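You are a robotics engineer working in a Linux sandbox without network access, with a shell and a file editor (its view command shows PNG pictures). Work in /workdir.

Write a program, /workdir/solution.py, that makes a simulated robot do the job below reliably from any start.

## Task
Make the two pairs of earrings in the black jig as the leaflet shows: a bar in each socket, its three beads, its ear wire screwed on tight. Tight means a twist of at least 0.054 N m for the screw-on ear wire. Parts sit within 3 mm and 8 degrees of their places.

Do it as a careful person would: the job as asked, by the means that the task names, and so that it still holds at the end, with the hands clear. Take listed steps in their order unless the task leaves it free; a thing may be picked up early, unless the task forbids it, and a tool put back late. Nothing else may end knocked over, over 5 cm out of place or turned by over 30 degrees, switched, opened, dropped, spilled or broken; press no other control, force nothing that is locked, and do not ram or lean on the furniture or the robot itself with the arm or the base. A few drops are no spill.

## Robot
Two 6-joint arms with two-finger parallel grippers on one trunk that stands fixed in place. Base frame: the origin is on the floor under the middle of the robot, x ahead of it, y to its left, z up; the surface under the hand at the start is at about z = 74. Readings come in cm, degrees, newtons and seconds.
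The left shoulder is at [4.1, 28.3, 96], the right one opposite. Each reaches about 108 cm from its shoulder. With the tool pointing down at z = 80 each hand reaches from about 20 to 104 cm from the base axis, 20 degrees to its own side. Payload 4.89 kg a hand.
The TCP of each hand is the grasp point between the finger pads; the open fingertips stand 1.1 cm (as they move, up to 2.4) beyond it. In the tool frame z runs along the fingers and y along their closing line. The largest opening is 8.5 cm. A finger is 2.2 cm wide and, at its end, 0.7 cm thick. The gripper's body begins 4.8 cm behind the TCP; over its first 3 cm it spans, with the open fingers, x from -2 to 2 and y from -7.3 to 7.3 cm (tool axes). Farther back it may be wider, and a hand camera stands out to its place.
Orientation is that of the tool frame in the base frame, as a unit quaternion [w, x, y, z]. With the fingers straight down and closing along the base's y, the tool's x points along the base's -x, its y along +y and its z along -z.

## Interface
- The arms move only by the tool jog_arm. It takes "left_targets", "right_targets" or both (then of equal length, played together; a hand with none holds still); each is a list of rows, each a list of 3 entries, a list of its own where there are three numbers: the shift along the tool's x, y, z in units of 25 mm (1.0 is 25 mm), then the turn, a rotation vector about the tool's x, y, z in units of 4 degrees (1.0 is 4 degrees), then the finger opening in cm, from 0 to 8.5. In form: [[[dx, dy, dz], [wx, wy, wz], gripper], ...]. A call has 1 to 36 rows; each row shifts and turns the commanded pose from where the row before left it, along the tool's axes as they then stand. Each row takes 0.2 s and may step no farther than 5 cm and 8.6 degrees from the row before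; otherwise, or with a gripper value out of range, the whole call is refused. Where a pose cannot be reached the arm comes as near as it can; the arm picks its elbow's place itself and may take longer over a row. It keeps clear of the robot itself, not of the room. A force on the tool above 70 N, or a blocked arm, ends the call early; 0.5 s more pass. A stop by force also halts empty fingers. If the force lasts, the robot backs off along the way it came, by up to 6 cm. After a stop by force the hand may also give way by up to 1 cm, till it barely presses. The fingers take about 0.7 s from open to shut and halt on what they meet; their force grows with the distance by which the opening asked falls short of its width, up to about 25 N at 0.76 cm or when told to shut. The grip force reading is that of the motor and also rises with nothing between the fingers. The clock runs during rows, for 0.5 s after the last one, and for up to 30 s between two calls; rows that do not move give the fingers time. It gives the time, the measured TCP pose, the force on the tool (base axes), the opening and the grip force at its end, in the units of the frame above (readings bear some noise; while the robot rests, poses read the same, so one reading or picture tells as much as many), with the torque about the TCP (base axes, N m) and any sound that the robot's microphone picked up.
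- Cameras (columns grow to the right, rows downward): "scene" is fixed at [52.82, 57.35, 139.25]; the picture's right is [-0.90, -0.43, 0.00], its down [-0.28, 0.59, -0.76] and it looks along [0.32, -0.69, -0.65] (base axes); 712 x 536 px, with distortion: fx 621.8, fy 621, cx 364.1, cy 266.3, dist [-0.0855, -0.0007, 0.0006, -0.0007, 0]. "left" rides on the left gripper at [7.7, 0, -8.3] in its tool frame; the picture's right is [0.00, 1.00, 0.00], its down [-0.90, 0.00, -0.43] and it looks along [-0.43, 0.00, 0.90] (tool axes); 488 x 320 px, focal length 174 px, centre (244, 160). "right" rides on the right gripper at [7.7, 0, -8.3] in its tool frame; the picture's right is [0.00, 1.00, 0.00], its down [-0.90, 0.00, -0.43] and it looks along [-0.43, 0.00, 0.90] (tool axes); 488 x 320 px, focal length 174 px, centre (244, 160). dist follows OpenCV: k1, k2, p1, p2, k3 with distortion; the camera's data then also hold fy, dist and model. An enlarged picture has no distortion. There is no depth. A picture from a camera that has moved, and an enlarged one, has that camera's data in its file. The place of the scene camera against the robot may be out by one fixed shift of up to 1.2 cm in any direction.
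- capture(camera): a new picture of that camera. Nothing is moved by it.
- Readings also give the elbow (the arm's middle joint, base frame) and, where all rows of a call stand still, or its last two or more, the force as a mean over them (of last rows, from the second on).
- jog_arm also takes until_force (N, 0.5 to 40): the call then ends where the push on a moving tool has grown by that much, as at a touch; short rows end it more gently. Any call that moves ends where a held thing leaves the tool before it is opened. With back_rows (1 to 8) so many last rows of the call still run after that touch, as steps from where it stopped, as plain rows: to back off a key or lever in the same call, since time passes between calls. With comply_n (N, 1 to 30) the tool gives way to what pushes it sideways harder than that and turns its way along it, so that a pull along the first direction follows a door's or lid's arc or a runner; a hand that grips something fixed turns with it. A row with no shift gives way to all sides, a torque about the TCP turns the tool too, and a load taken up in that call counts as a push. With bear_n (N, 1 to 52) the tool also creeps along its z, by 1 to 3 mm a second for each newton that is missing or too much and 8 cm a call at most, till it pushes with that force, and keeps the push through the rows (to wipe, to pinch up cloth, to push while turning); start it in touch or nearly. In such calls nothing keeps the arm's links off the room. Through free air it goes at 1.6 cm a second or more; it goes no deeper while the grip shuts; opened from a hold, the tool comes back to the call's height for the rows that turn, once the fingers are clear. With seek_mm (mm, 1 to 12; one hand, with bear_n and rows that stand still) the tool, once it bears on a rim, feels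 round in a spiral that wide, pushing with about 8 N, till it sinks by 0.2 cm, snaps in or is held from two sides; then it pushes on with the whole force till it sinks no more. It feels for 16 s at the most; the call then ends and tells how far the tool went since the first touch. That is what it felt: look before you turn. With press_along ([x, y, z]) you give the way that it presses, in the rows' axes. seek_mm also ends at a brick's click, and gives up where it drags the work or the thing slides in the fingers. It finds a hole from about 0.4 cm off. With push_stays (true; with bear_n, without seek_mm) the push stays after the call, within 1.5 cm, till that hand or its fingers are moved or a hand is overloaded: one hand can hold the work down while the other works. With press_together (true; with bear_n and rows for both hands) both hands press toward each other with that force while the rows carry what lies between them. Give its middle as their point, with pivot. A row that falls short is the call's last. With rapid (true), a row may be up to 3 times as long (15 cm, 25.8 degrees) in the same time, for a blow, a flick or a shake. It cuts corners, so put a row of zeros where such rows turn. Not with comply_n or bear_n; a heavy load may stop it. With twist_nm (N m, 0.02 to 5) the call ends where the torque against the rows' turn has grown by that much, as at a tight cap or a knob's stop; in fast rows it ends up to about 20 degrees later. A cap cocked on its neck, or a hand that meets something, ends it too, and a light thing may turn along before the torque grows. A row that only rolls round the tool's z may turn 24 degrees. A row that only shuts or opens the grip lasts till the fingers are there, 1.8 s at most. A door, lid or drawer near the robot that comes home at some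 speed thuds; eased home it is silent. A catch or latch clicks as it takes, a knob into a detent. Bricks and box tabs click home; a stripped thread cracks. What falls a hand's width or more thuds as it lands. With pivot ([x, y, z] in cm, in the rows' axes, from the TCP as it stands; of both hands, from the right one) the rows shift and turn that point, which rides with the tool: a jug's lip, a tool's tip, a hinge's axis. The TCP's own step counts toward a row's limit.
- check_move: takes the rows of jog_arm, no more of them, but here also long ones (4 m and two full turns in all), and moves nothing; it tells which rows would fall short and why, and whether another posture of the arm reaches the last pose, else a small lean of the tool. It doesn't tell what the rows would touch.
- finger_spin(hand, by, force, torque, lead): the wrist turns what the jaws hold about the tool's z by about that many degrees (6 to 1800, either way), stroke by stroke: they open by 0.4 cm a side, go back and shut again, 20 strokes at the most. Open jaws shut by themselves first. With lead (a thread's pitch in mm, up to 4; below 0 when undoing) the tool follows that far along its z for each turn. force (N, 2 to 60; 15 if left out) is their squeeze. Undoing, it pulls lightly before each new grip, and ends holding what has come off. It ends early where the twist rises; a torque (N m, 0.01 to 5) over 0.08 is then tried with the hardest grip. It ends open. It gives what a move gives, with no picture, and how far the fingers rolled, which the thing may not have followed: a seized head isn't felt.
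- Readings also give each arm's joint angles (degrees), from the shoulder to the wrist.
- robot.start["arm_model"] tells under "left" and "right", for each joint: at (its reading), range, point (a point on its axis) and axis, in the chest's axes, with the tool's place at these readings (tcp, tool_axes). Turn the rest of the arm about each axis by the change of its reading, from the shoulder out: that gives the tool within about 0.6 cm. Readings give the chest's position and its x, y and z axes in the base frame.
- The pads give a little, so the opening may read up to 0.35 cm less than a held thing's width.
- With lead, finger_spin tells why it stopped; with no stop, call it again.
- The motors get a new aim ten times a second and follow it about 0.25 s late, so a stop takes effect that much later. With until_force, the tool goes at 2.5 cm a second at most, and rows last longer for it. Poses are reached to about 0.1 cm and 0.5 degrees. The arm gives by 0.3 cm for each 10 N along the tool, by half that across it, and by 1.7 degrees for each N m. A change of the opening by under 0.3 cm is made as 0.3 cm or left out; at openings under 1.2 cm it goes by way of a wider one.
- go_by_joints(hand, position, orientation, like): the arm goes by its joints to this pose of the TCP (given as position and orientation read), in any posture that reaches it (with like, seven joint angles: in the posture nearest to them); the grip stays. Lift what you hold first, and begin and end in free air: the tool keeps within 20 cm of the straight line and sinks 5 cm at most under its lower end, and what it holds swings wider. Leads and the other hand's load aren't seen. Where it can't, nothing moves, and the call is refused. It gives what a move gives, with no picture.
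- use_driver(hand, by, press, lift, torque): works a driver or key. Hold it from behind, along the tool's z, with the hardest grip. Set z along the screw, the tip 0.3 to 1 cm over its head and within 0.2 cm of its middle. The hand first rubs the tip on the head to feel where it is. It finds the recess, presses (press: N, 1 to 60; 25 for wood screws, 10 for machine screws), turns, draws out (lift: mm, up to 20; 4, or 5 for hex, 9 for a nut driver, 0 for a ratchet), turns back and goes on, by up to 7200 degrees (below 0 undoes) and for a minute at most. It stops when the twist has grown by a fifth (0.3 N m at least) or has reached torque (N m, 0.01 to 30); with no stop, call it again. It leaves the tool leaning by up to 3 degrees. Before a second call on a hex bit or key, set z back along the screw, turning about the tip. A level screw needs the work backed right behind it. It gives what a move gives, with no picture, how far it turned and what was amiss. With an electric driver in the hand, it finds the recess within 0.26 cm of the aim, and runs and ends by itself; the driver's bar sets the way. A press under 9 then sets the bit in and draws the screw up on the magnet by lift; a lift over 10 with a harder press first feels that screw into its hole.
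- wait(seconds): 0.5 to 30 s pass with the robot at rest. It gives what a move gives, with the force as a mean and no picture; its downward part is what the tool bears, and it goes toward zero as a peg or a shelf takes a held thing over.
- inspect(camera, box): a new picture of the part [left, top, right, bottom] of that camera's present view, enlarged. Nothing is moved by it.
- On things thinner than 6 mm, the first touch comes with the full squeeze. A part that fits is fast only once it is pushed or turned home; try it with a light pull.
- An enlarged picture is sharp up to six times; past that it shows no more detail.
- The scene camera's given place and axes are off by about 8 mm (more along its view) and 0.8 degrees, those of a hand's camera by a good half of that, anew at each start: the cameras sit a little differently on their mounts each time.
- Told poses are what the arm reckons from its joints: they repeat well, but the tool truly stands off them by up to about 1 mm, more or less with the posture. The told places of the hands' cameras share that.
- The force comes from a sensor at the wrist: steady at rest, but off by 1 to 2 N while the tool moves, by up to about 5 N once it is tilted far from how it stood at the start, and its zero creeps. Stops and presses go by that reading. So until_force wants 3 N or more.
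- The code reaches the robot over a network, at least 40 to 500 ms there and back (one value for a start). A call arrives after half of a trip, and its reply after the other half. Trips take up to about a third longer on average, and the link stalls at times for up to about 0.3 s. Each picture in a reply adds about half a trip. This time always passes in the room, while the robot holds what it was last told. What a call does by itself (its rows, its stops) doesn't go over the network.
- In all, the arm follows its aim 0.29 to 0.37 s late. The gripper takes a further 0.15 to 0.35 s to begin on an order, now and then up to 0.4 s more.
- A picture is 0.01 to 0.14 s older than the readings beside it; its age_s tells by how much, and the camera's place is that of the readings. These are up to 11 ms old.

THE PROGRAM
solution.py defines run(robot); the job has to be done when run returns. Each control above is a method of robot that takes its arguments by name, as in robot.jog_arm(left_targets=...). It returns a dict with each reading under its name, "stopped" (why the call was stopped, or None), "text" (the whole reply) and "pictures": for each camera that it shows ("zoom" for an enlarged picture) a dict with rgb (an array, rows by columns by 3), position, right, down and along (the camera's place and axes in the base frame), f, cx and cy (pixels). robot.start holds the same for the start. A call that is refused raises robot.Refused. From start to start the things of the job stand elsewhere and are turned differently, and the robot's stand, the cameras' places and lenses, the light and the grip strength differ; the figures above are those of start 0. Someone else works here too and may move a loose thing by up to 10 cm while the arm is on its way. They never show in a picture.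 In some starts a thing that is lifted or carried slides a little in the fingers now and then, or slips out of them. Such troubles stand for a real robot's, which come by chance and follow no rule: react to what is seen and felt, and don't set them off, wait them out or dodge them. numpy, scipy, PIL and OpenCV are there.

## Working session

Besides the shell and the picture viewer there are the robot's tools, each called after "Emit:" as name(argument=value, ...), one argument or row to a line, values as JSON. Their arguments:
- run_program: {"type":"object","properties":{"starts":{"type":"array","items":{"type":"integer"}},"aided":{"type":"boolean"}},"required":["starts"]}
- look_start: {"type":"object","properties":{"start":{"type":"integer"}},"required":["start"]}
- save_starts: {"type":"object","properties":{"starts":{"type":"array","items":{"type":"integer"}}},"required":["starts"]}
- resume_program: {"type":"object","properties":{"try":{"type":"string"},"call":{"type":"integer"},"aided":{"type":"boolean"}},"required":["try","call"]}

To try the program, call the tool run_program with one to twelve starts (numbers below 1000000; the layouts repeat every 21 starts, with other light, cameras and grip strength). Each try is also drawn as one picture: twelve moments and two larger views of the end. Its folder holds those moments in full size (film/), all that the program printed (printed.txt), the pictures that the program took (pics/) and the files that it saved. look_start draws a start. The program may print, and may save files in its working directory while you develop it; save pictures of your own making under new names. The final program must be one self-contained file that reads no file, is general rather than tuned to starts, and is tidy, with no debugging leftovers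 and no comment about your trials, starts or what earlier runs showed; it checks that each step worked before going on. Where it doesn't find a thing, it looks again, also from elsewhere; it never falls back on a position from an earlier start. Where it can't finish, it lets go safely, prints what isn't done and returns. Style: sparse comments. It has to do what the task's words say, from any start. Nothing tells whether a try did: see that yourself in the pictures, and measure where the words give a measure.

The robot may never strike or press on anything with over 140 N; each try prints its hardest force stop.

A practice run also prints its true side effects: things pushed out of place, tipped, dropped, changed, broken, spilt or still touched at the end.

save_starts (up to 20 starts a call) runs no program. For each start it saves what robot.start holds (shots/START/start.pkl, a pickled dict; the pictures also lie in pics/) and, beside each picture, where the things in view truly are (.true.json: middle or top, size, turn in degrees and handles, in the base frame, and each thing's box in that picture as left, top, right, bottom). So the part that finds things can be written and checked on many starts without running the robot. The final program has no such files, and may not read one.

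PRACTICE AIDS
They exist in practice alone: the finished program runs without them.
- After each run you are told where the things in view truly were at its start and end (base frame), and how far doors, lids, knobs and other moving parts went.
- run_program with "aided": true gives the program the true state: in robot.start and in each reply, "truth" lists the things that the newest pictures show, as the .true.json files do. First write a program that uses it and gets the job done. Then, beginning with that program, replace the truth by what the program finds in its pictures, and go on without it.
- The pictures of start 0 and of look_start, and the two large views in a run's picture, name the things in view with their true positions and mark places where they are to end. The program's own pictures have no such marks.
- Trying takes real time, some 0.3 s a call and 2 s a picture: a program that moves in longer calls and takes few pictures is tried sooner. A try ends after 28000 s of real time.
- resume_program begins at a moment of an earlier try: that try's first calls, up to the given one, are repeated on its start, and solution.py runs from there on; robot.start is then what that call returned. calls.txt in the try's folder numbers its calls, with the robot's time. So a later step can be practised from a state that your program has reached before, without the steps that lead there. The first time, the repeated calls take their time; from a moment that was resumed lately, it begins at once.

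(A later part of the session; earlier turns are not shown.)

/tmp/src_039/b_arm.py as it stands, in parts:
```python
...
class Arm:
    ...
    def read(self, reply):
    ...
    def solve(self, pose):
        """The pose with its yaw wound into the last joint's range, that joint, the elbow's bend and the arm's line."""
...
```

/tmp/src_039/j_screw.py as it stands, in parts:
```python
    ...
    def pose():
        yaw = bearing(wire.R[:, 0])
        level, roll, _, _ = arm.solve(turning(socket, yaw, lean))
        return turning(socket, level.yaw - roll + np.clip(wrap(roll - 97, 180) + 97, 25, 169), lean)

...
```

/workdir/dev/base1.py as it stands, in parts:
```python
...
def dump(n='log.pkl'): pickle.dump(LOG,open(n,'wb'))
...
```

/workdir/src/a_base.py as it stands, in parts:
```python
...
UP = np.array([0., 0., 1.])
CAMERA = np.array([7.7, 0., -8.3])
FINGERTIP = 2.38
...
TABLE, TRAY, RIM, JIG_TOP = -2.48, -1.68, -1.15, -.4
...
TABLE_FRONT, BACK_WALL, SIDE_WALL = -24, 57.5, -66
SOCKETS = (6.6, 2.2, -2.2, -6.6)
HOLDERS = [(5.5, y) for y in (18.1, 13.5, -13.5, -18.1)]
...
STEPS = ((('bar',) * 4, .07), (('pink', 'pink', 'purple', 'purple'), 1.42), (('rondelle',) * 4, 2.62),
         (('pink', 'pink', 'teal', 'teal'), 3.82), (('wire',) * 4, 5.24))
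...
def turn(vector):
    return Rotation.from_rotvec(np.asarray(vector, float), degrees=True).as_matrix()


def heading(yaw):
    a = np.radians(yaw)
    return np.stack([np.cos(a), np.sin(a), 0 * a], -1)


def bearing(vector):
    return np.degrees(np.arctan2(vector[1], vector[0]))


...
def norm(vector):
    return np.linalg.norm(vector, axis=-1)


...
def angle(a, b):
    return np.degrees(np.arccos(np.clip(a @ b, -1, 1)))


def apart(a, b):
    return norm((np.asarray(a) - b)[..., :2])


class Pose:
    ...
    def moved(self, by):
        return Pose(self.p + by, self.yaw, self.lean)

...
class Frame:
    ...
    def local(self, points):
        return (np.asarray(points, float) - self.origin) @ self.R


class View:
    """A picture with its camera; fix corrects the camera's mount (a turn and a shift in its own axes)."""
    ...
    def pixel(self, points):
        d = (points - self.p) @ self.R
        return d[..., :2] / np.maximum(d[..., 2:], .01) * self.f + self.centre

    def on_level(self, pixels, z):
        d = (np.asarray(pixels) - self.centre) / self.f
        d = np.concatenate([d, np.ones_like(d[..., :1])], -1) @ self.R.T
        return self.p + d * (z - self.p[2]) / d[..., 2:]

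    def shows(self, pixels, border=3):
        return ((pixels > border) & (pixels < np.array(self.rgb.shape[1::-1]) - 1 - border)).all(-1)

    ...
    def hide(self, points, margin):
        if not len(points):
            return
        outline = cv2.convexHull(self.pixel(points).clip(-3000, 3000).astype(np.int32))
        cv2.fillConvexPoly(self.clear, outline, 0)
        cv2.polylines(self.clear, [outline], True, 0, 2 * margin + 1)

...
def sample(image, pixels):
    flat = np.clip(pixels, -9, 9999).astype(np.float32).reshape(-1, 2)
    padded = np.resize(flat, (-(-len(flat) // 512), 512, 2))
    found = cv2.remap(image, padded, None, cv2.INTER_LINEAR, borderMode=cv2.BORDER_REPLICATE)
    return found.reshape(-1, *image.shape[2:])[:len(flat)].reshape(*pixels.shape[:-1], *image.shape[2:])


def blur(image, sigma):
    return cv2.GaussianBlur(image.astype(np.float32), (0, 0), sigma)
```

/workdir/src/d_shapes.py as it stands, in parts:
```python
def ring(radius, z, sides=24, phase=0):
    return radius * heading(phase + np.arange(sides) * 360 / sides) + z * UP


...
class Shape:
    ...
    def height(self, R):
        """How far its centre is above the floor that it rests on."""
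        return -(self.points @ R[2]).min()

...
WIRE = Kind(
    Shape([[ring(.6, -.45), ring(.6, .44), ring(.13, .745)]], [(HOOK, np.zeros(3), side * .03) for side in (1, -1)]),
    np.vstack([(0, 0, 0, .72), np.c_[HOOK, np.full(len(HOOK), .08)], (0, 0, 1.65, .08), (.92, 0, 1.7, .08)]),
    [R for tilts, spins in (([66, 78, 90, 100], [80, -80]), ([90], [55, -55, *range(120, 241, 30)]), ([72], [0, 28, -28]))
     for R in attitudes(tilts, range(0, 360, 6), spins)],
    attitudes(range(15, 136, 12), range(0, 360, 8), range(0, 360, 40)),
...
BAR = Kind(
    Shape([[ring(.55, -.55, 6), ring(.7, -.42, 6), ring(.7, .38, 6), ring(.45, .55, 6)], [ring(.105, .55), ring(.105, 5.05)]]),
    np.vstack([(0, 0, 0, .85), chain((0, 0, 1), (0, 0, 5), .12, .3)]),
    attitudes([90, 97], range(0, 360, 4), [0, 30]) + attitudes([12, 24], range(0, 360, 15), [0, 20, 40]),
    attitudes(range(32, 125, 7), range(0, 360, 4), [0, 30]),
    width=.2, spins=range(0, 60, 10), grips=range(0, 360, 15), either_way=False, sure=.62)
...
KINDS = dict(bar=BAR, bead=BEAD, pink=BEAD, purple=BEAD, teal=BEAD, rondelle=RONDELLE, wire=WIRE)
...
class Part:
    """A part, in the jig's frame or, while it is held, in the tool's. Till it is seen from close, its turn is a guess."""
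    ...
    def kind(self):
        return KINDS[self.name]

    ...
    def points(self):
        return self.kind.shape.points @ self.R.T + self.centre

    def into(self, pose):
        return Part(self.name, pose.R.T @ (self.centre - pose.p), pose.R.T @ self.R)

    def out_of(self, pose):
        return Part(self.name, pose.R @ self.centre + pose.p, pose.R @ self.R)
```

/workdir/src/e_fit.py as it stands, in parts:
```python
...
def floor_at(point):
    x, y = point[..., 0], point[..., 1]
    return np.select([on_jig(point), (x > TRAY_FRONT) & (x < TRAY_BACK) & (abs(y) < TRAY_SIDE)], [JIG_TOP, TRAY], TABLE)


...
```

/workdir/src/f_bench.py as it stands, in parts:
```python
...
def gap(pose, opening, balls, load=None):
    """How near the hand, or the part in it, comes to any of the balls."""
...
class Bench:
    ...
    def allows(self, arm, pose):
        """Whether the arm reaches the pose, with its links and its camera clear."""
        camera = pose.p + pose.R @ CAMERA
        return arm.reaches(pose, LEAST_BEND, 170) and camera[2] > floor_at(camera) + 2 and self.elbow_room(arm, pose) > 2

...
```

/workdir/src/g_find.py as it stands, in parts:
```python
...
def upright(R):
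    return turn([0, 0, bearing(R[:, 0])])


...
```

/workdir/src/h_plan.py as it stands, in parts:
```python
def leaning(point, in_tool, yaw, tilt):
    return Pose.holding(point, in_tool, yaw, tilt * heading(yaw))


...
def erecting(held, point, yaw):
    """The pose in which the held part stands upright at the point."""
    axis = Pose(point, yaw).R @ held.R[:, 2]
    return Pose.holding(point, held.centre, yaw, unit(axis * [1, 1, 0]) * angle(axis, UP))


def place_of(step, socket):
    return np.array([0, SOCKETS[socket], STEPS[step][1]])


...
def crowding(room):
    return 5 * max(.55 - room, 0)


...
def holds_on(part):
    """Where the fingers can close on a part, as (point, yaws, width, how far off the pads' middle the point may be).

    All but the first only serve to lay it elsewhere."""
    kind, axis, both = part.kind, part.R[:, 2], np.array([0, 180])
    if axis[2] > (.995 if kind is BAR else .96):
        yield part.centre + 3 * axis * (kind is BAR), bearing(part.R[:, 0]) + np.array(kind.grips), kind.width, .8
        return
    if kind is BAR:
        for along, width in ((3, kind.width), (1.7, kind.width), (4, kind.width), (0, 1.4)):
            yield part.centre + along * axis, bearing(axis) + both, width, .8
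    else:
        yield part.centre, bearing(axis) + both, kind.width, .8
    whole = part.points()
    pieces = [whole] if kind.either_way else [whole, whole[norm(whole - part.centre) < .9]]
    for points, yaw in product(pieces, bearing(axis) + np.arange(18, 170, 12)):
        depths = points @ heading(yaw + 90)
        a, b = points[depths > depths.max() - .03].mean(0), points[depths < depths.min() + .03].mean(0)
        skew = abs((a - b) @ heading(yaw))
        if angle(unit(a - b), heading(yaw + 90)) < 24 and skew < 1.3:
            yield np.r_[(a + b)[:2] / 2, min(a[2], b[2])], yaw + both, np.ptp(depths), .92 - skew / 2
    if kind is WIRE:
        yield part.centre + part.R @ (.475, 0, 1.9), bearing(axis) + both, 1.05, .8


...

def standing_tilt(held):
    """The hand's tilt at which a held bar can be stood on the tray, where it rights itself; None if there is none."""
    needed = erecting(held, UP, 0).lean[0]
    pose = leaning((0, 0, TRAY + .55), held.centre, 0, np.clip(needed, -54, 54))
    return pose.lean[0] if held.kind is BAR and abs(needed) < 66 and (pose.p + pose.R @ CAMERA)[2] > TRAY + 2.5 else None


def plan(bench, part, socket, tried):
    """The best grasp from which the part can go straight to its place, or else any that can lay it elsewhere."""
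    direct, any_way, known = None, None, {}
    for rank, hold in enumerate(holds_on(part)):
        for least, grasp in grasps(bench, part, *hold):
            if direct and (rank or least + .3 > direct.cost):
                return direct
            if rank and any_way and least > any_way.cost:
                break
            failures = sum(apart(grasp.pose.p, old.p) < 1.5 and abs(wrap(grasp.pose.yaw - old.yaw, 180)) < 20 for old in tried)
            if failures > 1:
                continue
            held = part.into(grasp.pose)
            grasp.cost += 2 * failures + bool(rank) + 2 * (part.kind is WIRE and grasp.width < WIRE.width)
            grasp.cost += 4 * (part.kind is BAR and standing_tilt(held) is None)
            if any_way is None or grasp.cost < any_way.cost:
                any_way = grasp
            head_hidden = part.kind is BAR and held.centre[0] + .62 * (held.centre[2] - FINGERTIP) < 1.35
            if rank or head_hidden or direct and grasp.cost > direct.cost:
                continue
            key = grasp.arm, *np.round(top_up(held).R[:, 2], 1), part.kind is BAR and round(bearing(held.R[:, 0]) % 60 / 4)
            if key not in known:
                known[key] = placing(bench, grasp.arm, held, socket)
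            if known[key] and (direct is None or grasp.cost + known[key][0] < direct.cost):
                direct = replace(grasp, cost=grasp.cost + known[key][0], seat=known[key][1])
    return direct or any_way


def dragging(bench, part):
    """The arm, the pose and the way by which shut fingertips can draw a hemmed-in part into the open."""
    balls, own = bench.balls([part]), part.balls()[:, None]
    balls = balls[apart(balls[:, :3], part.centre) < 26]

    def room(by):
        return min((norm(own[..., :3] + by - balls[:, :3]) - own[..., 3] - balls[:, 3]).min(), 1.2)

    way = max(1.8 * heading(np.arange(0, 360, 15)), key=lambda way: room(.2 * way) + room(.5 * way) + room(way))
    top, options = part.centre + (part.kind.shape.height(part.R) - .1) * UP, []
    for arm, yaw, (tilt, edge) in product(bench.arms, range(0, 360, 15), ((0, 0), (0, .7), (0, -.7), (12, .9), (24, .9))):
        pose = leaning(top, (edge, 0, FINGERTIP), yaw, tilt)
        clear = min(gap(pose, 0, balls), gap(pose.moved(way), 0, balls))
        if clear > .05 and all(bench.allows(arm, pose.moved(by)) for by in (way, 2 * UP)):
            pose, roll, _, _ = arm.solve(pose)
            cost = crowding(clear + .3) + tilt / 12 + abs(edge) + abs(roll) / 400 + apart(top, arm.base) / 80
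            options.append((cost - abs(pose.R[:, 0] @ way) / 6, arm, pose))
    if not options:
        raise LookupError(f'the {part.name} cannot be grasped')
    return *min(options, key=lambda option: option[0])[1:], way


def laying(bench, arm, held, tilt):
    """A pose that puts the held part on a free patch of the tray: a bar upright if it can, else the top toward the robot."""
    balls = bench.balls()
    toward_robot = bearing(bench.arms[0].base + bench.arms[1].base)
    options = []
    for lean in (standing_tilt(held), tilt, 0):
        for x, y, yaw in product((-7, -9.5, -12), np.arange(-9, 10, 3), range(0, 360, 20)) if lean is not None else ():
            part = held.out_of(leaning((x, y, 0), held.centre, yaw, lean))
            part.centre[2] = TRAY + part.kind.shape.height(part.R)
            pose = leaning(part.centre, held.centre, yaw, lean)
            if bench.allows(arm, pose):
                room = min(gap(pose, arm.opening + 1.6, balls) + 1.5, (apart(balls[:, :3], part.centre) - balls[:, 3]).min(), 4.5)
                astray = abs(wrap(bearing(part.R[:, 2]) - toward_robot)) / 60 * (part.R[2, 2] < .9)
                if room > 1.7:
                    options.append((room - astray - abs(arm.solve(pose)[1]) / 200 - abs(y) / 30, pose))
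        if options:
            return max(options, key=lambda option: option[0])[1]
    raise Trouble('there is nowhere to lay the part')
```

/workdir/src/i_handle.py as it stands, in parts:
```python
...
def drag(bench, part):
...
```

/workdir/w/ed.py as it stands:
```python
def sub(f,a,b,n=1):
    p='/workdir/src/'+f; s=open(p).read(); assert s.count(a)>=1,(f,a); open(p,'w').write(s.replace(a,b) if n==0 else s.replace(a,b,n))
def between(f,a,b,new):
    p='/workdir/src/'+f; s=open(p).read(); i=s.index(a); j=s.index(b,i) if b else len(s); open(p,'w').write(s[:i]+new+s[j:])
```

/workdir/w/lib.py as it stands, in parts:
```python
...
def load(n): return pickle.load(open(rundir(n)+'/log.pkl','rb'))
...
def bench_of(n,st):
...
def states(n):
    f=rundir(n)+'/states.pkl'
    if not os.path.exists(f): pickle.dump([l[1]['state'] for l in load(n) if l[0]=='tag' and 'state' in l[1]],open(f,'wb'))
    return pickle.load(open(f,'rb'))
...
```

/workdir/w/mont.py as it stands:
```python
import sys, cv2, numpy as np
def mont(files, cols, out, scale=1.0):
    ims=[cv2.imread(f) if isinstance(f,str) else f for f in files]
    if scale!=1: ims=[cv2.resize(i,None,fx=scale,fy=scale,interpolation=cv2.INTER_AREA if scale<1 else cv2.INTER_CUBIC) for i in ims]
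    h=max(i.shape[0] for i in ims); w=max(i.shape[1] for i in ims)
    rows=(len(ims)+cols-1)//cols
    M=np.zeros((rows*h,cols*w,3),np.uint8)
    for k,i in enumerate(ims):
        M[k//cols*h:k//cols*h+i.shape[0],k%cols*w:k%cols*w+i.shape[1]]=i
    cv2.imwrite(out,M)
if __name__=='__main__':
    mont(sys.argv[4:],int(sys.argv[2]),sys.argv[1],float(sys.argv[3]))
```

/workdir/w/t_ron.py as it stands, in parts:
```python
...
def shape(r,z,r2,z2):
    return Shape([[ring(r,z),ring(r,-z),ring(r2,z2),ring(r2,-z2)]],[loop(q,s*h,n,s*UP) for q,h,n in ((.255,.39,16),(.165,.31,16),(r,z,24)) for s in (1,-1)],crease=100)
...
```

```bash
cd /workdir && cat w/pcs.py; python3 - <<'EOF'
exec(open('/workdir/w/lib.py').read())
L=[l for l in load((40,19)) if l[0]!='tag']
print([i for i,l in enumerate(L) if l[0]=='inspect' and 124<i<430])
EOF
awk '$1>=406 && $1<=430' runs/040_start19/notes.txt | cut -c1-110 | awk '{printf "%s | ", $0} END {print ""}' | sed 's/  */ /g'; python3 w/pcs.py 4 1 40_19:131,133,135,137,139,141,143,145
```

```text
# pcs.py cols scale run_start:call ...
exec(open('/workdir/w/lib.py').read())
ims=[]
for a in sys.argv[3:]:
    r,cs=a.split(':'); n=tuple(map(int,r.split('_'))); L=[l for l in load(n) if l[0]!='tag']
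    m={i:l for i,l in enumerate(L) if l[0] in('inspect','capture')}
    for c in map(int,cs.split(',')):
        c=min(m,key=lambda k:abs(k-c)); p=list(dec(m[c][2])['pictures'].values())[0]
        im=cv2.resize(np.ascontiguousarray(p['rgb'][...,::-1]),(488,320)); cv2.putText(im,f's{n[1]} {c}',(4,22),0,.8,(0,0,255),2); ims.append(im)
mont(ims,int(sys.argv[1]),'/workdir/w/m1.png',float(sys.argv[2]))
[127, 129, 132, 134, 136, 138, 140, 143, 145, 148, 150, 152, 155, 158, 161, 164, 166, 168, 175, 177, 179, 181, 183, 185, 187, 189, 191, 193, 195, 197, 199, 201, 203, 205, 207, 209, 211, 213, 215, 217, 223, 224, 229, 231, 233, 235, 242, 243, 248, 250, 252, 254, 256, 258, 260, 262, 264, 266, 268, 270, 272, 274, 276, 278, 280, 282, 284, 286, 288, 290, 292, 294, 296, 298, 300, 303, 305, 307, 309, 311, 313, 315, 317, 319, 321, 323, 325, 327, 329, 331, 333, 336, 338, 340, 342, 344, 346, 348, 350, 352, 354, 357, 359, 361, 363, 365, 367, 370, 373, 376, 378, 381, 384, 386, 389, 391, 393, 395, 398, 400, 402, 404, 406, 408, 410, 412, 414, 416, 418, 420, 422, 424, 426, 428]
406 ex bar 0.3 [ 5.53 -18.23 -1.21] 0 | 406 ex rondelle 0.62 [ 5.4 -18.11 -1.53] 0 | 406 ex wire 0.54 [ 5.4 -18.06 -1.51] 0 | 406 ex bar 0.41 [ 5.56 -18.11 -1.35] 70 propped | 406 spot [ 5.9 -19. ] None None | 420 ex bar 0.3 [ 5.44 -13.67 -1.37] 0 | 420 ex rondelle 0.65 [ 5.59 -13.66 -1.55] 0 | 420 ex wire 0.43 [ 5.59 -13.67 -1.45] 0 | 420 ex bar 0.36 [ 5.56 -13.55 -1.49] 100 propped | 420 spot [ 5. -13.1] None None | 424 ex bar 0.35 [ 5.55 -18.19 -1.32] 0 | 424 ex rondelle 0.69 [ 5.62 -18.22 -1.45] 0 | 424 ex wire 0.51 [ 5.63 -18.15 -1.47] 0 | 424 ex bar 0.34 [ 5.55 -18.07 -1.25] 120 propped | 424 spot [ 5. -17.6] None None | 430 ex bar 0.81 [ 4.7 7.88 -1.05] 94 | 430 spot [4.7 7.9] None bar | 430 spot [ 5.3 18.5] None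 None | 430 spot [ 5.3 14. ] None None | 430 spot [ 5.8 17.2] None None | 430 plan bar 3 right [ 4.7 7.88 -1.05] lies 94 tilt 0 [0. 0. 1.93] 2.7 6.6 None t 1246.1 | 
```

View /workdir/w/m1.png

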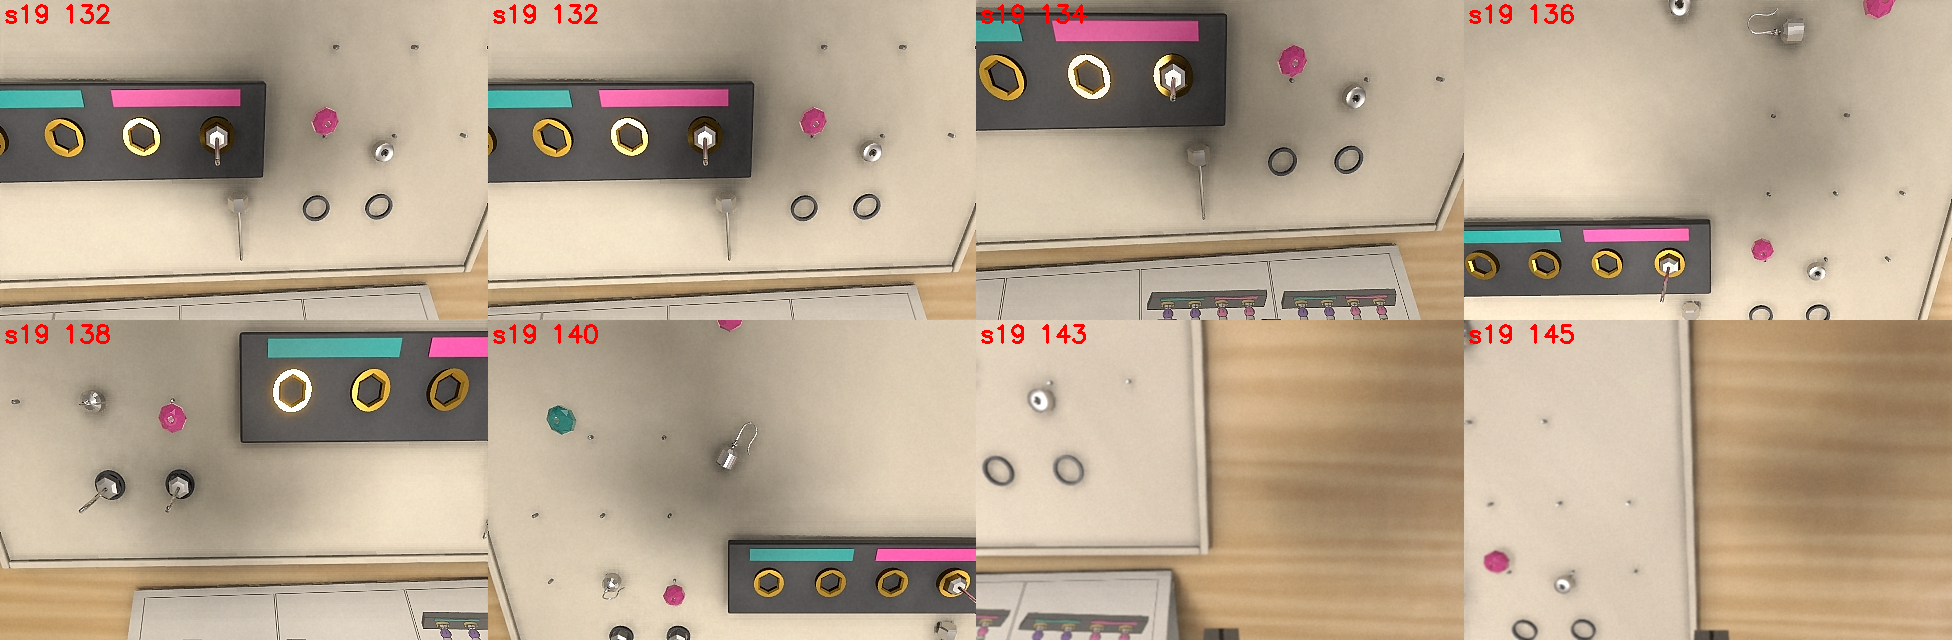

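```bash
cd /workdir && cat /tmp/st1.log /tmp/st2.log; cat > w/mksurv.py <<'EOF'
exec(open('/workdir/w/lib.py').read())
out=[]
for s in (12,10,1,3,5,7,11,14,16,18,19,54):
    cal={};last=None;i=-1
    for name,kw,r in load((40,s)):
        if name=='tag':
            if 'origin' in kw: cal[r[1]]=(Frame(kw['origin'],kw['yaw']),kw['fix'])
            continue
        i+=1
        if name=='inspect' and len(cal)==2:
            p=r['pictures']['zoom']
            if 250<p['f']<520 and i>40:
                J,fix=cal[kw['camera']]
                out.append(dict(s=s,call=i,pic=p,cal=(J.origin,J.yaw,fix),truth=r.get('truth')))
print(len(out)); print(out[0]['truth'][0] if isinstance(out[0]['truth'],list) else out[0]['truth'])
pickle.dump(out,open('w/surv.pkl','wb'))
EOF
python3 w/mksurv.py | cut -c1-900
```

```text
364
{'name': 'earring bar', 'centre': [61.7, 4.7, 77.6], 'size': [1.2, 1.4, 5.6], 'yaw': 0.0, 'tilt': 0, 'foot_top_z': [74.8, 80.4]}
```

```bash
cd /workdir && cat > w/t_spot.py <<'EOF'
exec(open('/workdir/w/lib.py').read())
D=pickle.load(open('w/surv.pkl','rb'))
def measure(view,middle,half,mode):
    x, y = np.meshgrid(*(m + np.arange(-h - 2, h + 2, .1) for m, h in zip(middle, half)), indexing='ij')
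    grid = np.stack([x, y, 0 * x], -1); grid[..., 2] = floor_at(grid) + .6
    pixels = view.pixel(grid); image = sample(view.image, pixels)
    grounds = [median_filter(image, size, mode='mirror') for size in ((41, 1, 1), (1, 41, 1))]
    odd = np.min([abs(image - ground).sum(-1) / (ground.sum(-1) + 60) for ground in grounds], 0)
    ok=sample(view.clear, pixels) * view.shows(pixels)
    size = blur(np.clip(odd / .15, 0, 1) ** 2 * ok, 3.5)
    L=np.log(image.mean(-1)+20); gx,gy=cv2.Sobel(L,-1,1,0,scale=1/8),cv2.Sobel(L,-1,0,1,scale=1/8)
    g=np.hypot(gx,gy); k=np.clip(g/.012,0,1)/(g+1e-6)*ok; gx,gy=gx*k,gy*k
    xx,yy,xy=blur(gx*gx,4.5),blur(gy*gy,4.5),blur(gx*gy,4.5)
    corner=(xx+yy)-np.hypot(xx-yy,2*xy)
    return grid,size,corner
res=[];false=[]
for d in D[::int(sys.argv[1])]:
    J=Frame(*d['cal'][:2]); v=View(dict(d['pic'],rgb=cv2.imdecode(d['pic']['rgb'],1)),J,d['cal'][2])
    mid=v.on_level(np.array(v.rgb.shape[1::-1])/2,TRAY)
    for y in SOCKETS: v.hide(np.vstack([ring(1.1,JIG_TOP),ring(1.,8)])+(0,y,0),2)
    grid,size,corner=measure(v,mid,(7.5,10.3),0)
    T=[(t['name'],J.local(t['centre']),t['tilt']) for t in d['truth']]
    inside=(abs(grid[...,:2]-mid[:2])<(7.5,10.3)).all(-1)
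    for nm,c,tilt in T:
        if c[2]>1.5 or not any(k in nm for k in('bar','rond','wire')) or (abs(c[:2]-mid[:2])>(6,9)).any() or not v.shows(v.pixel(c),20) or apart([(0,y) for y in SOCKETS],c[:2]).min()<.5: continue
        m=apart(grid,c)<(2.9 if 'bar' in nm else 1.2)
        res.append((nm.split()[-1],size[m].max(),corner[m].max(),d['s'],d['call'],c.round(1),tilt))
    far=np.min([apart(grid,c) for _,c,_ in T]+[apart(grid,(*h,0))+1 for h in HOLDERS],0)>3.2
    far&=inside&(grid[...,0]>TABLE_FRONT)&(grid[...,0]<12.5)
    false.append([[((f==maximum_filter(f,9))&(f>t)&far).sum() for t in ts] for f,ts in ((size,(.27,.2,.15,.1)),(corner,(.5,.4,.3,.2)))])
print(np.mean(false,0))
res.sort(key=lambda r:r[1])
for r in res[:22]: print(r[0],np.array(r[1:3]),*r[3:])
print(len(res),np.percentile([r[2] for r in res],[0,2,5,10,50]))
EOF
python3 w/t_spot.py 1
```

```text
[[ 0.62  0.7   1.15  2.25]
 [ 5.75  7.83 10.58 15.39]]
bar [0.12 0.91] 19 203 [ 6.9  8.1 -1.2] 96
bar [0.13 0.7 ] 19 132 [ 6.9  8.1 -1.2] 96
bar [0.14 0.97] 19 134 [ 6.9  8.1 -1.2] 96
bar [0.14 0.92] 19 300 [ 6.9  8.1 -1.2] 96
rondelle [0.2 0.4] 7 352 [ 3.4  3.1 -1. ] 90
bar [0.47 0.82] 10 136 [ 3.4  3.8 -0.6] 111
rondelle [0.55 0.98] 3 494 [-7.  -2.3 -1.1] 90
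rondelle [0.59 0.97] 54 69 [-5.1 12.3 -1.3] 0
bar [0.61 0.84] 19 426 [ 6.9  8.1 -1.2] 96
rondelle [0.61 0.96] 11 305 [-14.3 -15.7  -1.3] 0
rondelle [0.63 0.95] 11 57 [-14.3 -15.7  -1.3] 0
bar [0.63 0.9 ] 11 210 [  1.9 -10.6   1.1] 0
rondelle [0.64 0.95] 19 148 [-15.3   7.9  -1.2] 0
bar [0.64 0.91] 1 219 [  1.8 -10.6   1.2] 0
rondelle [0.64 0.98] 12 69 [-5.3 12.2 -1.3] 0
bar [0.65 0.92] 3 196 [-5.8 -0.3 -1.3] 96
rondelle [0.65 0.97] 54 51 [-15.  -10.6  -1.3] 0
rondelle [0.65 0.97] 12 79 [-13.2  11.8  -1.3] 0
rondelle [0.66 0.98] 10 565 [-5.7 16.2 -1.3] 0
rondelle [0.66 0.93] 10 1028 [-16.3  22.8  -1.3] 0
rondelle [0.66 0.96] 18 80 [-8.7 24.  -1.3] 0
rondelle [0.66 0.96] 5 566 [-2.5 19.5 -1.3] 0
162 [0.4  0.82 0.86 0.91 0.97]
```

```bash
cd /workdir && sleep 120; cat /tmp/st1.log /tmp/st2.log; python3 w/pcs.py 4 1 40_11:422,424,543,545 40_16:658,660 40_19:1012,1014 40_5:779,781 40_12:497,511
```

```text
40_11 25 547 547
```

View /workdir/w/m1.png

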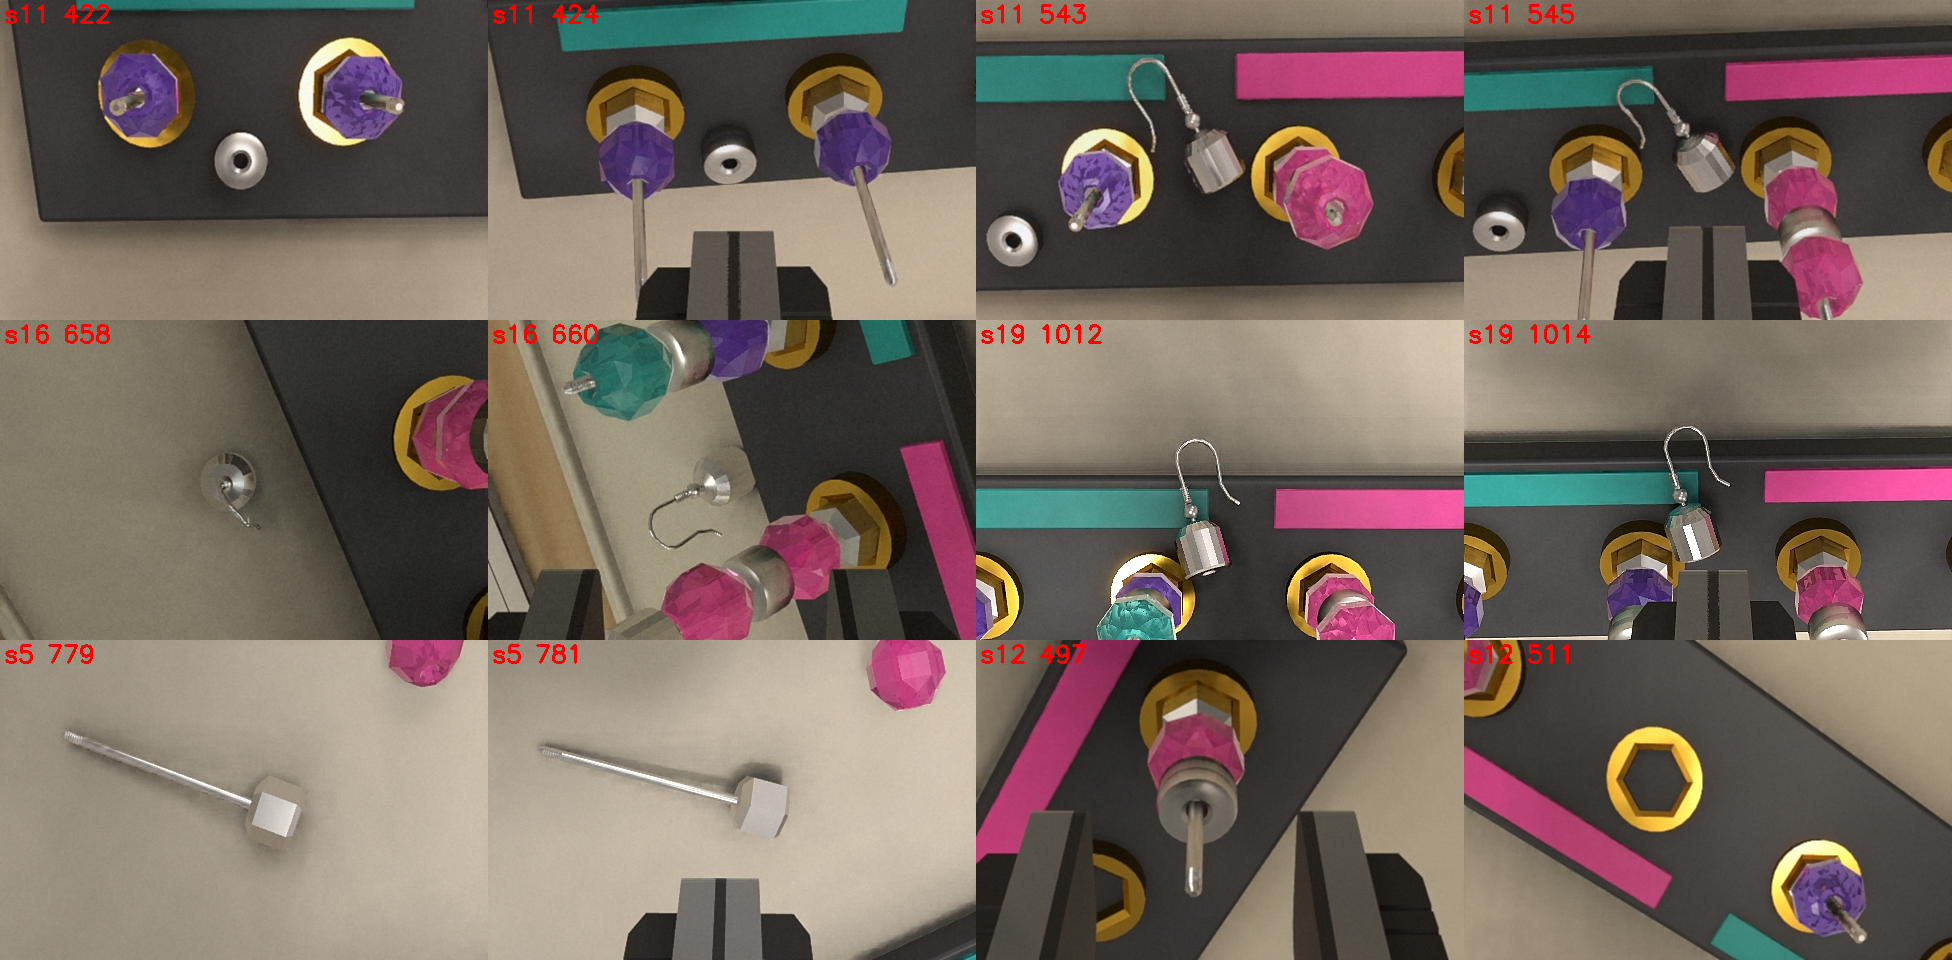

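```bash
cd /workdir && sleep 420; cat /tmp/st1.log /tmp/st2.log; cat > w/t_why.py <<'EOF'
exec(open('/workdir/w/lib.py').read())
for a in sys.argv[1:]:
    r,c=a.split(':'); n=tuple(map(int,r.split('_')))
    st=[s for s in states(n) if s['call']==int(c)][0]; b=bench_of(n,st); p=b.loose[st['part']]
    t=time.time(); g=plan(b,p,st['socket'],[])
    print(a,p.name,p.centre,p.R[:,2],p.R[:,0],[len(s) for s in b.stacks],g and (g.arm.name,round(g.cost,1),round(g.pose.yaw),g.pose.lean,p.into(g.pose).centre,round(g.width,2),bool(g.seat)),f'{time.time()-t:.0f}s')
    if not g:
        try: arm,q,w=dragging(b,p); print('   drag',arm.name,round(q.yaw),q.lean,p.into(q).centre,w)
        except LookupError: print('   no drag')
        balls=b.balls([p])
        for point,yaws,width,lee in holds_on(p):
            best=[]
            for tilt,edge,depth,yaw in product((-52,-36,-20,-6,0,6,20,36,52),(-lee,0,lee),(.08,.2,.45),yaws):
                q=leaning(point,(edge,0,FINGERTIP-depth),yaw,tilt)
                best.append((round(gap(q,width+.5,balls),2),tilt,edge,depth,round(yaw),[b.allows(a,q) for a in b.arms],round(gap(q,width+.3,np.c_[p.points(),np.zeros(len(p.points()))]),2)))
            print('    ',point,round(width,2),*sorted(best,key=lambda x:-x[0])[:2])
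EOF
python3 w/t_why.py 40_11:424 40_11:545 40_16:660 | sed 's/np.float64//g; s/np.True_/T/g; s/np.False_/F/g' | cut -c1-220
```

```text
40_11 25 547 547
40_16 30 676 676
40_5 37 783 783
40_11:424 rondelle [ 1.37 -4.58 -0.1 ] [-0. -0.  1.] [1.   0.01 0.  ] [3, 3, 2, 2] None 2s
   no drag
     [ 1.37 -4.58 -0.1 ] 1.2 ((0.08), -6, 0.8, 0.08, 1, [F, T], (0.14)) ((0.08), 6, -0.8, 0.08, 181, [F, T], (0.14))
40_11:545 wire [-0.26  0.21  0.07] [-0.9  -0.44 -0.01] [ 0.43 -0.88 -0.19] [5, 4, 2, 4] None 4s
   no drag
     [-0.26  0.21  0.07] 1.2 ((-0.65), -52, 0.8, 0.08, -154, [T, F], (0.0)) ((-0.65), 52, -0.8, 0.08, 26, [F, F], (0.0))
     [-0.46  0.01  0.01] 1.42 ((-0.54), -20, (-0.8507805219729909), 0.08, -136, [T, T], (0.15)) ((-0.54), -20, (-0.8507805219729909), 0.2, -136, [T, T], (0.15))
     [-0.98 -0.64 -0.01] 2.79 ((-0.12), -36, (-0.4350980657582341), 0.08, -88, [F, T], (0.15)) ((-0.12), -20, (-0.4350980657582341), 0.08, -88, [F, T], (0.15))
     [-0.98 -0.63 -0.01] 2.93 ((-0.12), -36, (-0.7269849634455012), 0.08, -76, [F, T], (0.15)) ((-0.12), -36, (-0.7269849634455012), 0.2, -76, [F, T], (0.15))
     [-1.08 -0.45 -0.04] 2.96 ((-0.12), -20, 0, 0.08, -64, [F, T], (0.15)) ((-0.12), -6, (0.6870265788937638), 0.08, -64, [F, T], (0.15))
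     [-1.18 -0.24 -0.05] 3.12 ((-0.27), -20, (0.7013496307902454), 0.08, -52, [F, T], (0.15)) ((-0.27), 20, (-0.7013496307902454), 0.08, 128, [F, T], (0.15))
     [-1.17 -0.25 -0.06] 3.17 ((-0.4), -20, (0.8607372278187336), 0.08, -40, [F, T], (0.15)) ((-0.4), -20, (0.8607372278187336), 0.2, -40, [F, T], (0.15))
     [-1.11 -0.29 -0.09] 3.1 ((-0.63), -52, (0.6096004481913808), 0.08, 152, [F, T], (0.15)) ((-0.63), -52, (0.6096004481913808), 0.2, 152, [F, T], (0.15))
     [-1.08 -0.3  -0.1 ] 2.92 ((-0.54), -52, 0, 0.08, 164, [F, T], (0.15)) ((-0.54), -52, (0.3312998787105166), 0.08, 164, [F, T], (0.15))
     [-0.26  0.21  0.04] 1.4 ((-0.58), -6, 0, 0.08, -136, [T, T], (0.15)) ((-0.58), -6, 0, 0.2, -136, [T, T], (0.15))
     [-0.26  0.21  0.05] 1.47 ((-0.25), -6, 0, 0.08, -124, [T, T], (0.15)) ((-0.25), 6, 0, 0.08, 56, [T, T], (0.15))
     [-0.26  0.2   0.04] 1.48 ((-0.18), -36, (-0.8743119693515067), 0.08, -112, [F, T], (0.15)) ((-0.18), -36, (-0.8743119693515067), 0.2, -112, [F, T], (0.15))
     [-0.28  0.09  0.04] 1.42 ((-0.12), -36, (-0.8400072271219654), 0.08, -100, [F, T], (0.15)) ((-0.12), -36, (-0.8400072271219654), 0.2, -100, [F, T], (0.15))
     [-0.29 -0.05  0.07] 1.39 ((-0.12), -36, (-0.8414440498830386), 0.08, -88, [F, T], (0.0)) ((-0.12), -36, (-0.8414440498830386), 0.2, -88, [F, T], (0.0))
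     [-0.29 -0.06  0.04] 1.32 ((-0.12), -36, (-0.723645087530884), 0.08, -76, [F, T], (0.0)) ((-0.12), -36, (-0.723645087530884), 0.2, -76, [F, T], (0.0))
     [-0.4   0.15  0.07] 1.2 ((-0.21), -20, 0, 0.08, -64, [F, T], (0.0)) ((-0.21), 20, 0, 0.08, 116, [F, T], (0.0))
     [-0.49  0.34  0.04] 1.32 ((-0.5), 0, (-0.7323413958298224), 0.08, 128, [T, T], (0.0)) ((-0.5), 0, (0.7323413958298224), 0.08, -52, [T, T], (0.0))
     [-0.49  0.35  0.04] 1.39 ((-0.68), -20, 0, 0.08, -40, [F, T], (0.0)) ((-0.68), 20, 0, 0.08, 140, [F, T], (0.0))
     [-0.37  0.28  0.08] 1.42 ((-0.63), -52, (0.8399124309124703), 0.08, 152, [F, T], (0.0)) ((-0.63), -52, (0.8399124309124703), 0.2, 152, [F, T], (0.0))
     [-0.27  0.22  0.03] 1.48 ((-0.56), -52, (0.8739777528209682), 0.08, 164, [F, T], (0.0)) ((-0.56), -52, (0.8739777528209682), 0.2, 164, [F, T], (0.0))
     [-0.27  0.21  0.06] 1.47 ((-0.54), -52, (0.8339308407808361), 0.08, 176, [T, T], (0.0)) ((-0.54), -52, (0.8339308407808361), 0.2, 176, [T, T], (0.0))
     [-0.26  0.21  0.03] 1.4 ((-0.43), -52, (0.7021301780563829), 0.08, 188, [T, F], (0.0)) ((-0.43), 52, (-0.7021301780563829), 0.08, 8, [F, F], (0.0))
     [-1.77 -1.04 -0.03] 1.05 ((-0.1), -6, 0.8, 0.08, -154, [T, T], (0.21)) ((-0.1), 6, -0.8, 0.08, 26, [T, T], (0.21))
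40_16:660 wire [ 4.53  1.02 -1.24] [-0. -0.  1.] [-0.19  0.98 -0.  ] [5, 5, 4, 4] None 0s
   no drag
     [ 4.53  1.02 -1.24] 1.2 ((-0.12), 0, -0.8, 0.08, 101, [F, F], (0.15)) ((-0.12), 0, 0.8, 0.08, 281, [F, F], (0.15))
```

```bash
cd /workdir && python3 - <<'EOF'
exec(open('/workdir/w/ed.py').read())
between('h_plan.py','def standing_tilt(held):','def plan(bench','''def standing_tilt(held):
    """The hand's tilt at which a held bar can be stood on the tray, where it rights itself; None if there is none."""
    tilt = np.clip(erecting(held, UP, 0).lean[0], -54, 54)
    pose = leaning(.55 * UP, held.centre, 0, tilt)
    return tilt if held.kind is BAR and angle(pose.R @ held.R[:, 2], UP) < 10 and (pose.p + pose.R @ CAMERA)[2] > 2.5 else None


''')
between('h_plan.py','def dragging(bench, part):','def laying(','''def dragging(bench, part):
    """The arm, the pose and the way by which shut fingertips can draw a hemmed-in part into the open."""
    balls, own = bench.balls([part]), part.balls()[:, None]
    balls = balls[apart(balls[:, :3], part.centre) < 26]
    top = part.centre + (part.kind.shape.height(part.R) - .1) * UP
    proud = balls[balls[:, 2] + balls[:, 3] > floor_at(part.centre) + .2]

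    def worth(way):
        """The room that the part has along the way, and that a hand has round its end."""
        passage = min((norm(own[..., :3] + share * way - proud[:, :3]) - own[..., 3] - proud[:, 3]).min() for share in (.3, .6, 1))
        openness = (apart(proud[:, :3], part.centre + way) - .5 * (proud[:, 2] - top[2]).clip(0, 7)).min()
        return 4 * min(passage, .1) + min(openness, 3) - way[0] / 8

    ways, options = [(worth(way), way) for way in 1.8 * heading(np.arange(0, 360, 15))], []
    touches = [(0, 0), (0, .9), (0, -.9), (-8, -1), (12, 1), (24, 1), (40, 1.1), (55, 1.1)]
    for arm, yaw, (tilt, edge), side in product(bench.arms, range(0, 360, 15), touches, (0, .3, -.3, .55, -.55)):
        pose = leaning(top, (edge, side, FINGERTIP), yaw, tilt)
        clear = gap(pose, 0, balls)
        if clear > .02 and bench.allows(arm, pose):
            pose, roll, _, _ = arm.solve(pose)
            cost = crowding(clear + .3) + abs(tilt) / 40 + abs(edge) / 2 + abs(side) + abs(roll) / 400 + apart(top, arm.base) / 80
            options += [(cost - value - abs(pose.R[:, 1] @ way) / -8, arm, pose, way) for value, way in ways]
    for _, arm, pose, way in sorted(options, key=lambda option: option[0]):
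        if all(gap(pose.moved(by), 0, balls) > .02 and bench.allows(arm, pose.moved(by)) for by in (way / 2, way, -2 * pose.R[:, 2])):
            return arm, pose, way
    raise LookupError(f'the {part.name} cannot be grasped')


''')
sub('h_plan.py','cost - value - abs(pose.R[:, 1] @ way) / -8','cost - value + abs(pose.R[:, 1] @ way) / 8')
sub('h_plan.py','''        yield part.centre + 3 * axis * (kind is BAR), bearing(part.R[:, 0]) + np.array(kind.grips), kind.width, .8
        return
''','''        yield part.centre + 3 * axis * (kind is BAR), bearing(part.R[:, 0]) + np.array(kind.grips), kind.width, .8
        if kind is WIRE:
            yield part.centre + part.R @ (.475, 0, 1.6), bearing(part.R[:, 0]) + np.arange(0, 360, 15), 1.15, .7
        return
''')
EOF
cat > w/t_sim.py <<'EOF'
# t_sim.py name seed count where : follows plan -> lay/drag -> plan on paper
exec(open('/workdir/w/lib.py').read())
rng=np.random.default_rng(int(sys.argv[2])); name=sys.argv[1]; kind=KINDS[name]; res=[]
B=[bench_of((32,s),states((32,s))[-1]) for s in (1,3,11,12,19)]+[bench_of((39,52),pickle.load(open('/workdir/w/st10.pkl','rb')))]*0
step=[i for i,(n,_) in enumerate(STEPS) if name in n][-1]
full=[[list(s) for s in b.stacks] for b in B]
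def rest(p):
    if p.R[2,2]>.97: R=upright(p.R)
    else: R=min(kind.lying,key=lambda R:np.abs(R-p.R).sum() if not kind.either_way else np.abs(R[:,2]-p.R[:,2]).sum()) if kind is not BAR else turn([0,0,bearing(p.R[:,2])])@turn([0,95,0])
    c=p.centre.copy(); c[2]=floor_at(c)+kind.shape.height(R); return Part(name,c,R)
while len(res)<int(sys.argv[3]):
    k=len(res)%len(B); b=B[k]; socket=rng.integers(4)
    b.stacks=[[Part(STEPS[j][0][i],place_of(j,i),turn([0,0,rng.uniform(0,360)])) for j in range(step+(i<socket))] for i in range(4)]
    if name=='wire': R=turn([0,0,rng.uniform(0,360)])@(turn([0,90,0])@turn([0,0,rng.choice([75,-75])]) if rng.random()<.8 else np.eye(3))
    elif name=='rondelle': R=turn([0,0,rng.uniform(0,360)])@turn([0,rng.choice([0,0,90]),0])
    elif name=='bar': R=turn([0,0,rng.uniform(0,360)])@turn([0,95,0])
    else: R=turn([0,0,rng.uniform(0,360)])@turn([0,rng.choice([0,25,57,90]),0])
    c=np.array([rng.uniform(-5,6),rng.uniform(-11,11),0]) if sys.argv[4]=='jig' else np.array([rng.uniform(-21,10),rng.uniform(-30,30),0])
    c[2]=floor_at(c)+kind.shape.height(R); p=Part(name,c,R); pts=p.points(); b.loose=[]; balls=b.balls()
    if (norm(pts[::3,None]-balls[:,:3])-balls[:,3]).min()<-.03 or (pts[:,2]<floor_at(pts)-.03).any() or apart([(0,y) for y in SOCKETS],c[:2]).min()<1.4: continue
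    way=[]; c0=c; t=time.time()
    for _ in range(7):
        b.loose=[p]; g=plan(b,p,socket,[])
        if g is None:
            try: a,q,w=dragging(b,p)
            except LookupError: way.append('STUCK'); break
            way.append(f'drag({bearing(w):.0f},{norm(q.lean):.0f})'); p=rest(Part(name,p.centre+w,p.R))
        elif g.seat: way.append('ok'); break
        else:
            held=p.into(g.pose); b.loose=[]; g.arm.opening=g.width
            try: q=laying(b,g.arm,held,g.pose.lean@heading(g.pose.yaw))
            except Trouble: way.append('NOWHERE'); break
            p=rest(held.out_of(q)); way.append('stand' if p.R[2,2]>.99 else 'lay')
    res.append(way[-1]=='ok')
    if not res[-1] or len(way)>2 or 'drag' in way[0]: print(k,socket,c0,R[:,2],*way,f'{time.time()-t:.0f}s',flush=True)
print(name,sum(res),len(res))
EOF
sed -i "s/+\[bench_of((39,52).*\*0//" w/t_sim.py; cat /tmp/st1.log /tmp/st2.log; timeout 550 python3 w/t_sim.py bar 0 30 all
```

```text
40_11 25 547 547
40_16 30 676 676
40_5 37 783 783
0 3 [ 7.3   6.4  -0.96] [ 0.39 -0.92 -0.09] lay stand ok 8s
1 2 [  4.29 -29.84  -1.76] [ 0.91 -0.4  -0.09] lay stand ok 8s
2 1 [-15.55  21.79  -0.96] [-0.13 -0.99 -0.09] lay stand ok 10s
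3 3 [-9.91  4.29 -0.96] [ 0.91 -0.4  -0.09] lay stand ok 15s
1 3 [  9.01 -29.12  -1.76] [ 0.89 -0.44 -0.09] lay stand ok 12s
2 0 [-4.29 -3.43 -0.96] [-0.1   0.99 -0.09] lay stand ok 8s
4 0 [ -3.57 -14.47  -0.96] [ 0.97 -0.21 -0.09] lay stand ok 8s
3 0 [  5.3  -21.27  -0.96] [-0.83 -0.55 -0.09] lay stand ok 7s
4 2 [ 4.5  -5.08 -0.96] [ 0.96  0.27 -0.09] lay stand ok 10s
1 3 [-9.2  -4.21 -0.96] [ 0.93  0.36 -0.09] lay stand ok 10s
3 1 [-5.17 -9.34 -0.96] [ 0.73 -0.68 -0.09] lay stand ok 9s
4 2 [ 4.18 10.07 -0.96] [ 0.73 -0.68 -0.09] lay stand ok 9s
1 3 [ 2.95 28.7  -1.76] [ 1.    0.04 -0.09] lay stand ok 9s
2 2 [ -0.15 -18.29  -0.96] [ 0.38  0.92 -0.09] lay stand ok 10s
4 2 [  1.5  -24.73  -0.96] [ 0.92  0.38 -0.09] lay stand ok 10s
3 3 [ -9.16 -10.47  -0.96] [ 0.51 -0.86 -0.09] lay stand ok 9s
bar 30 30
```

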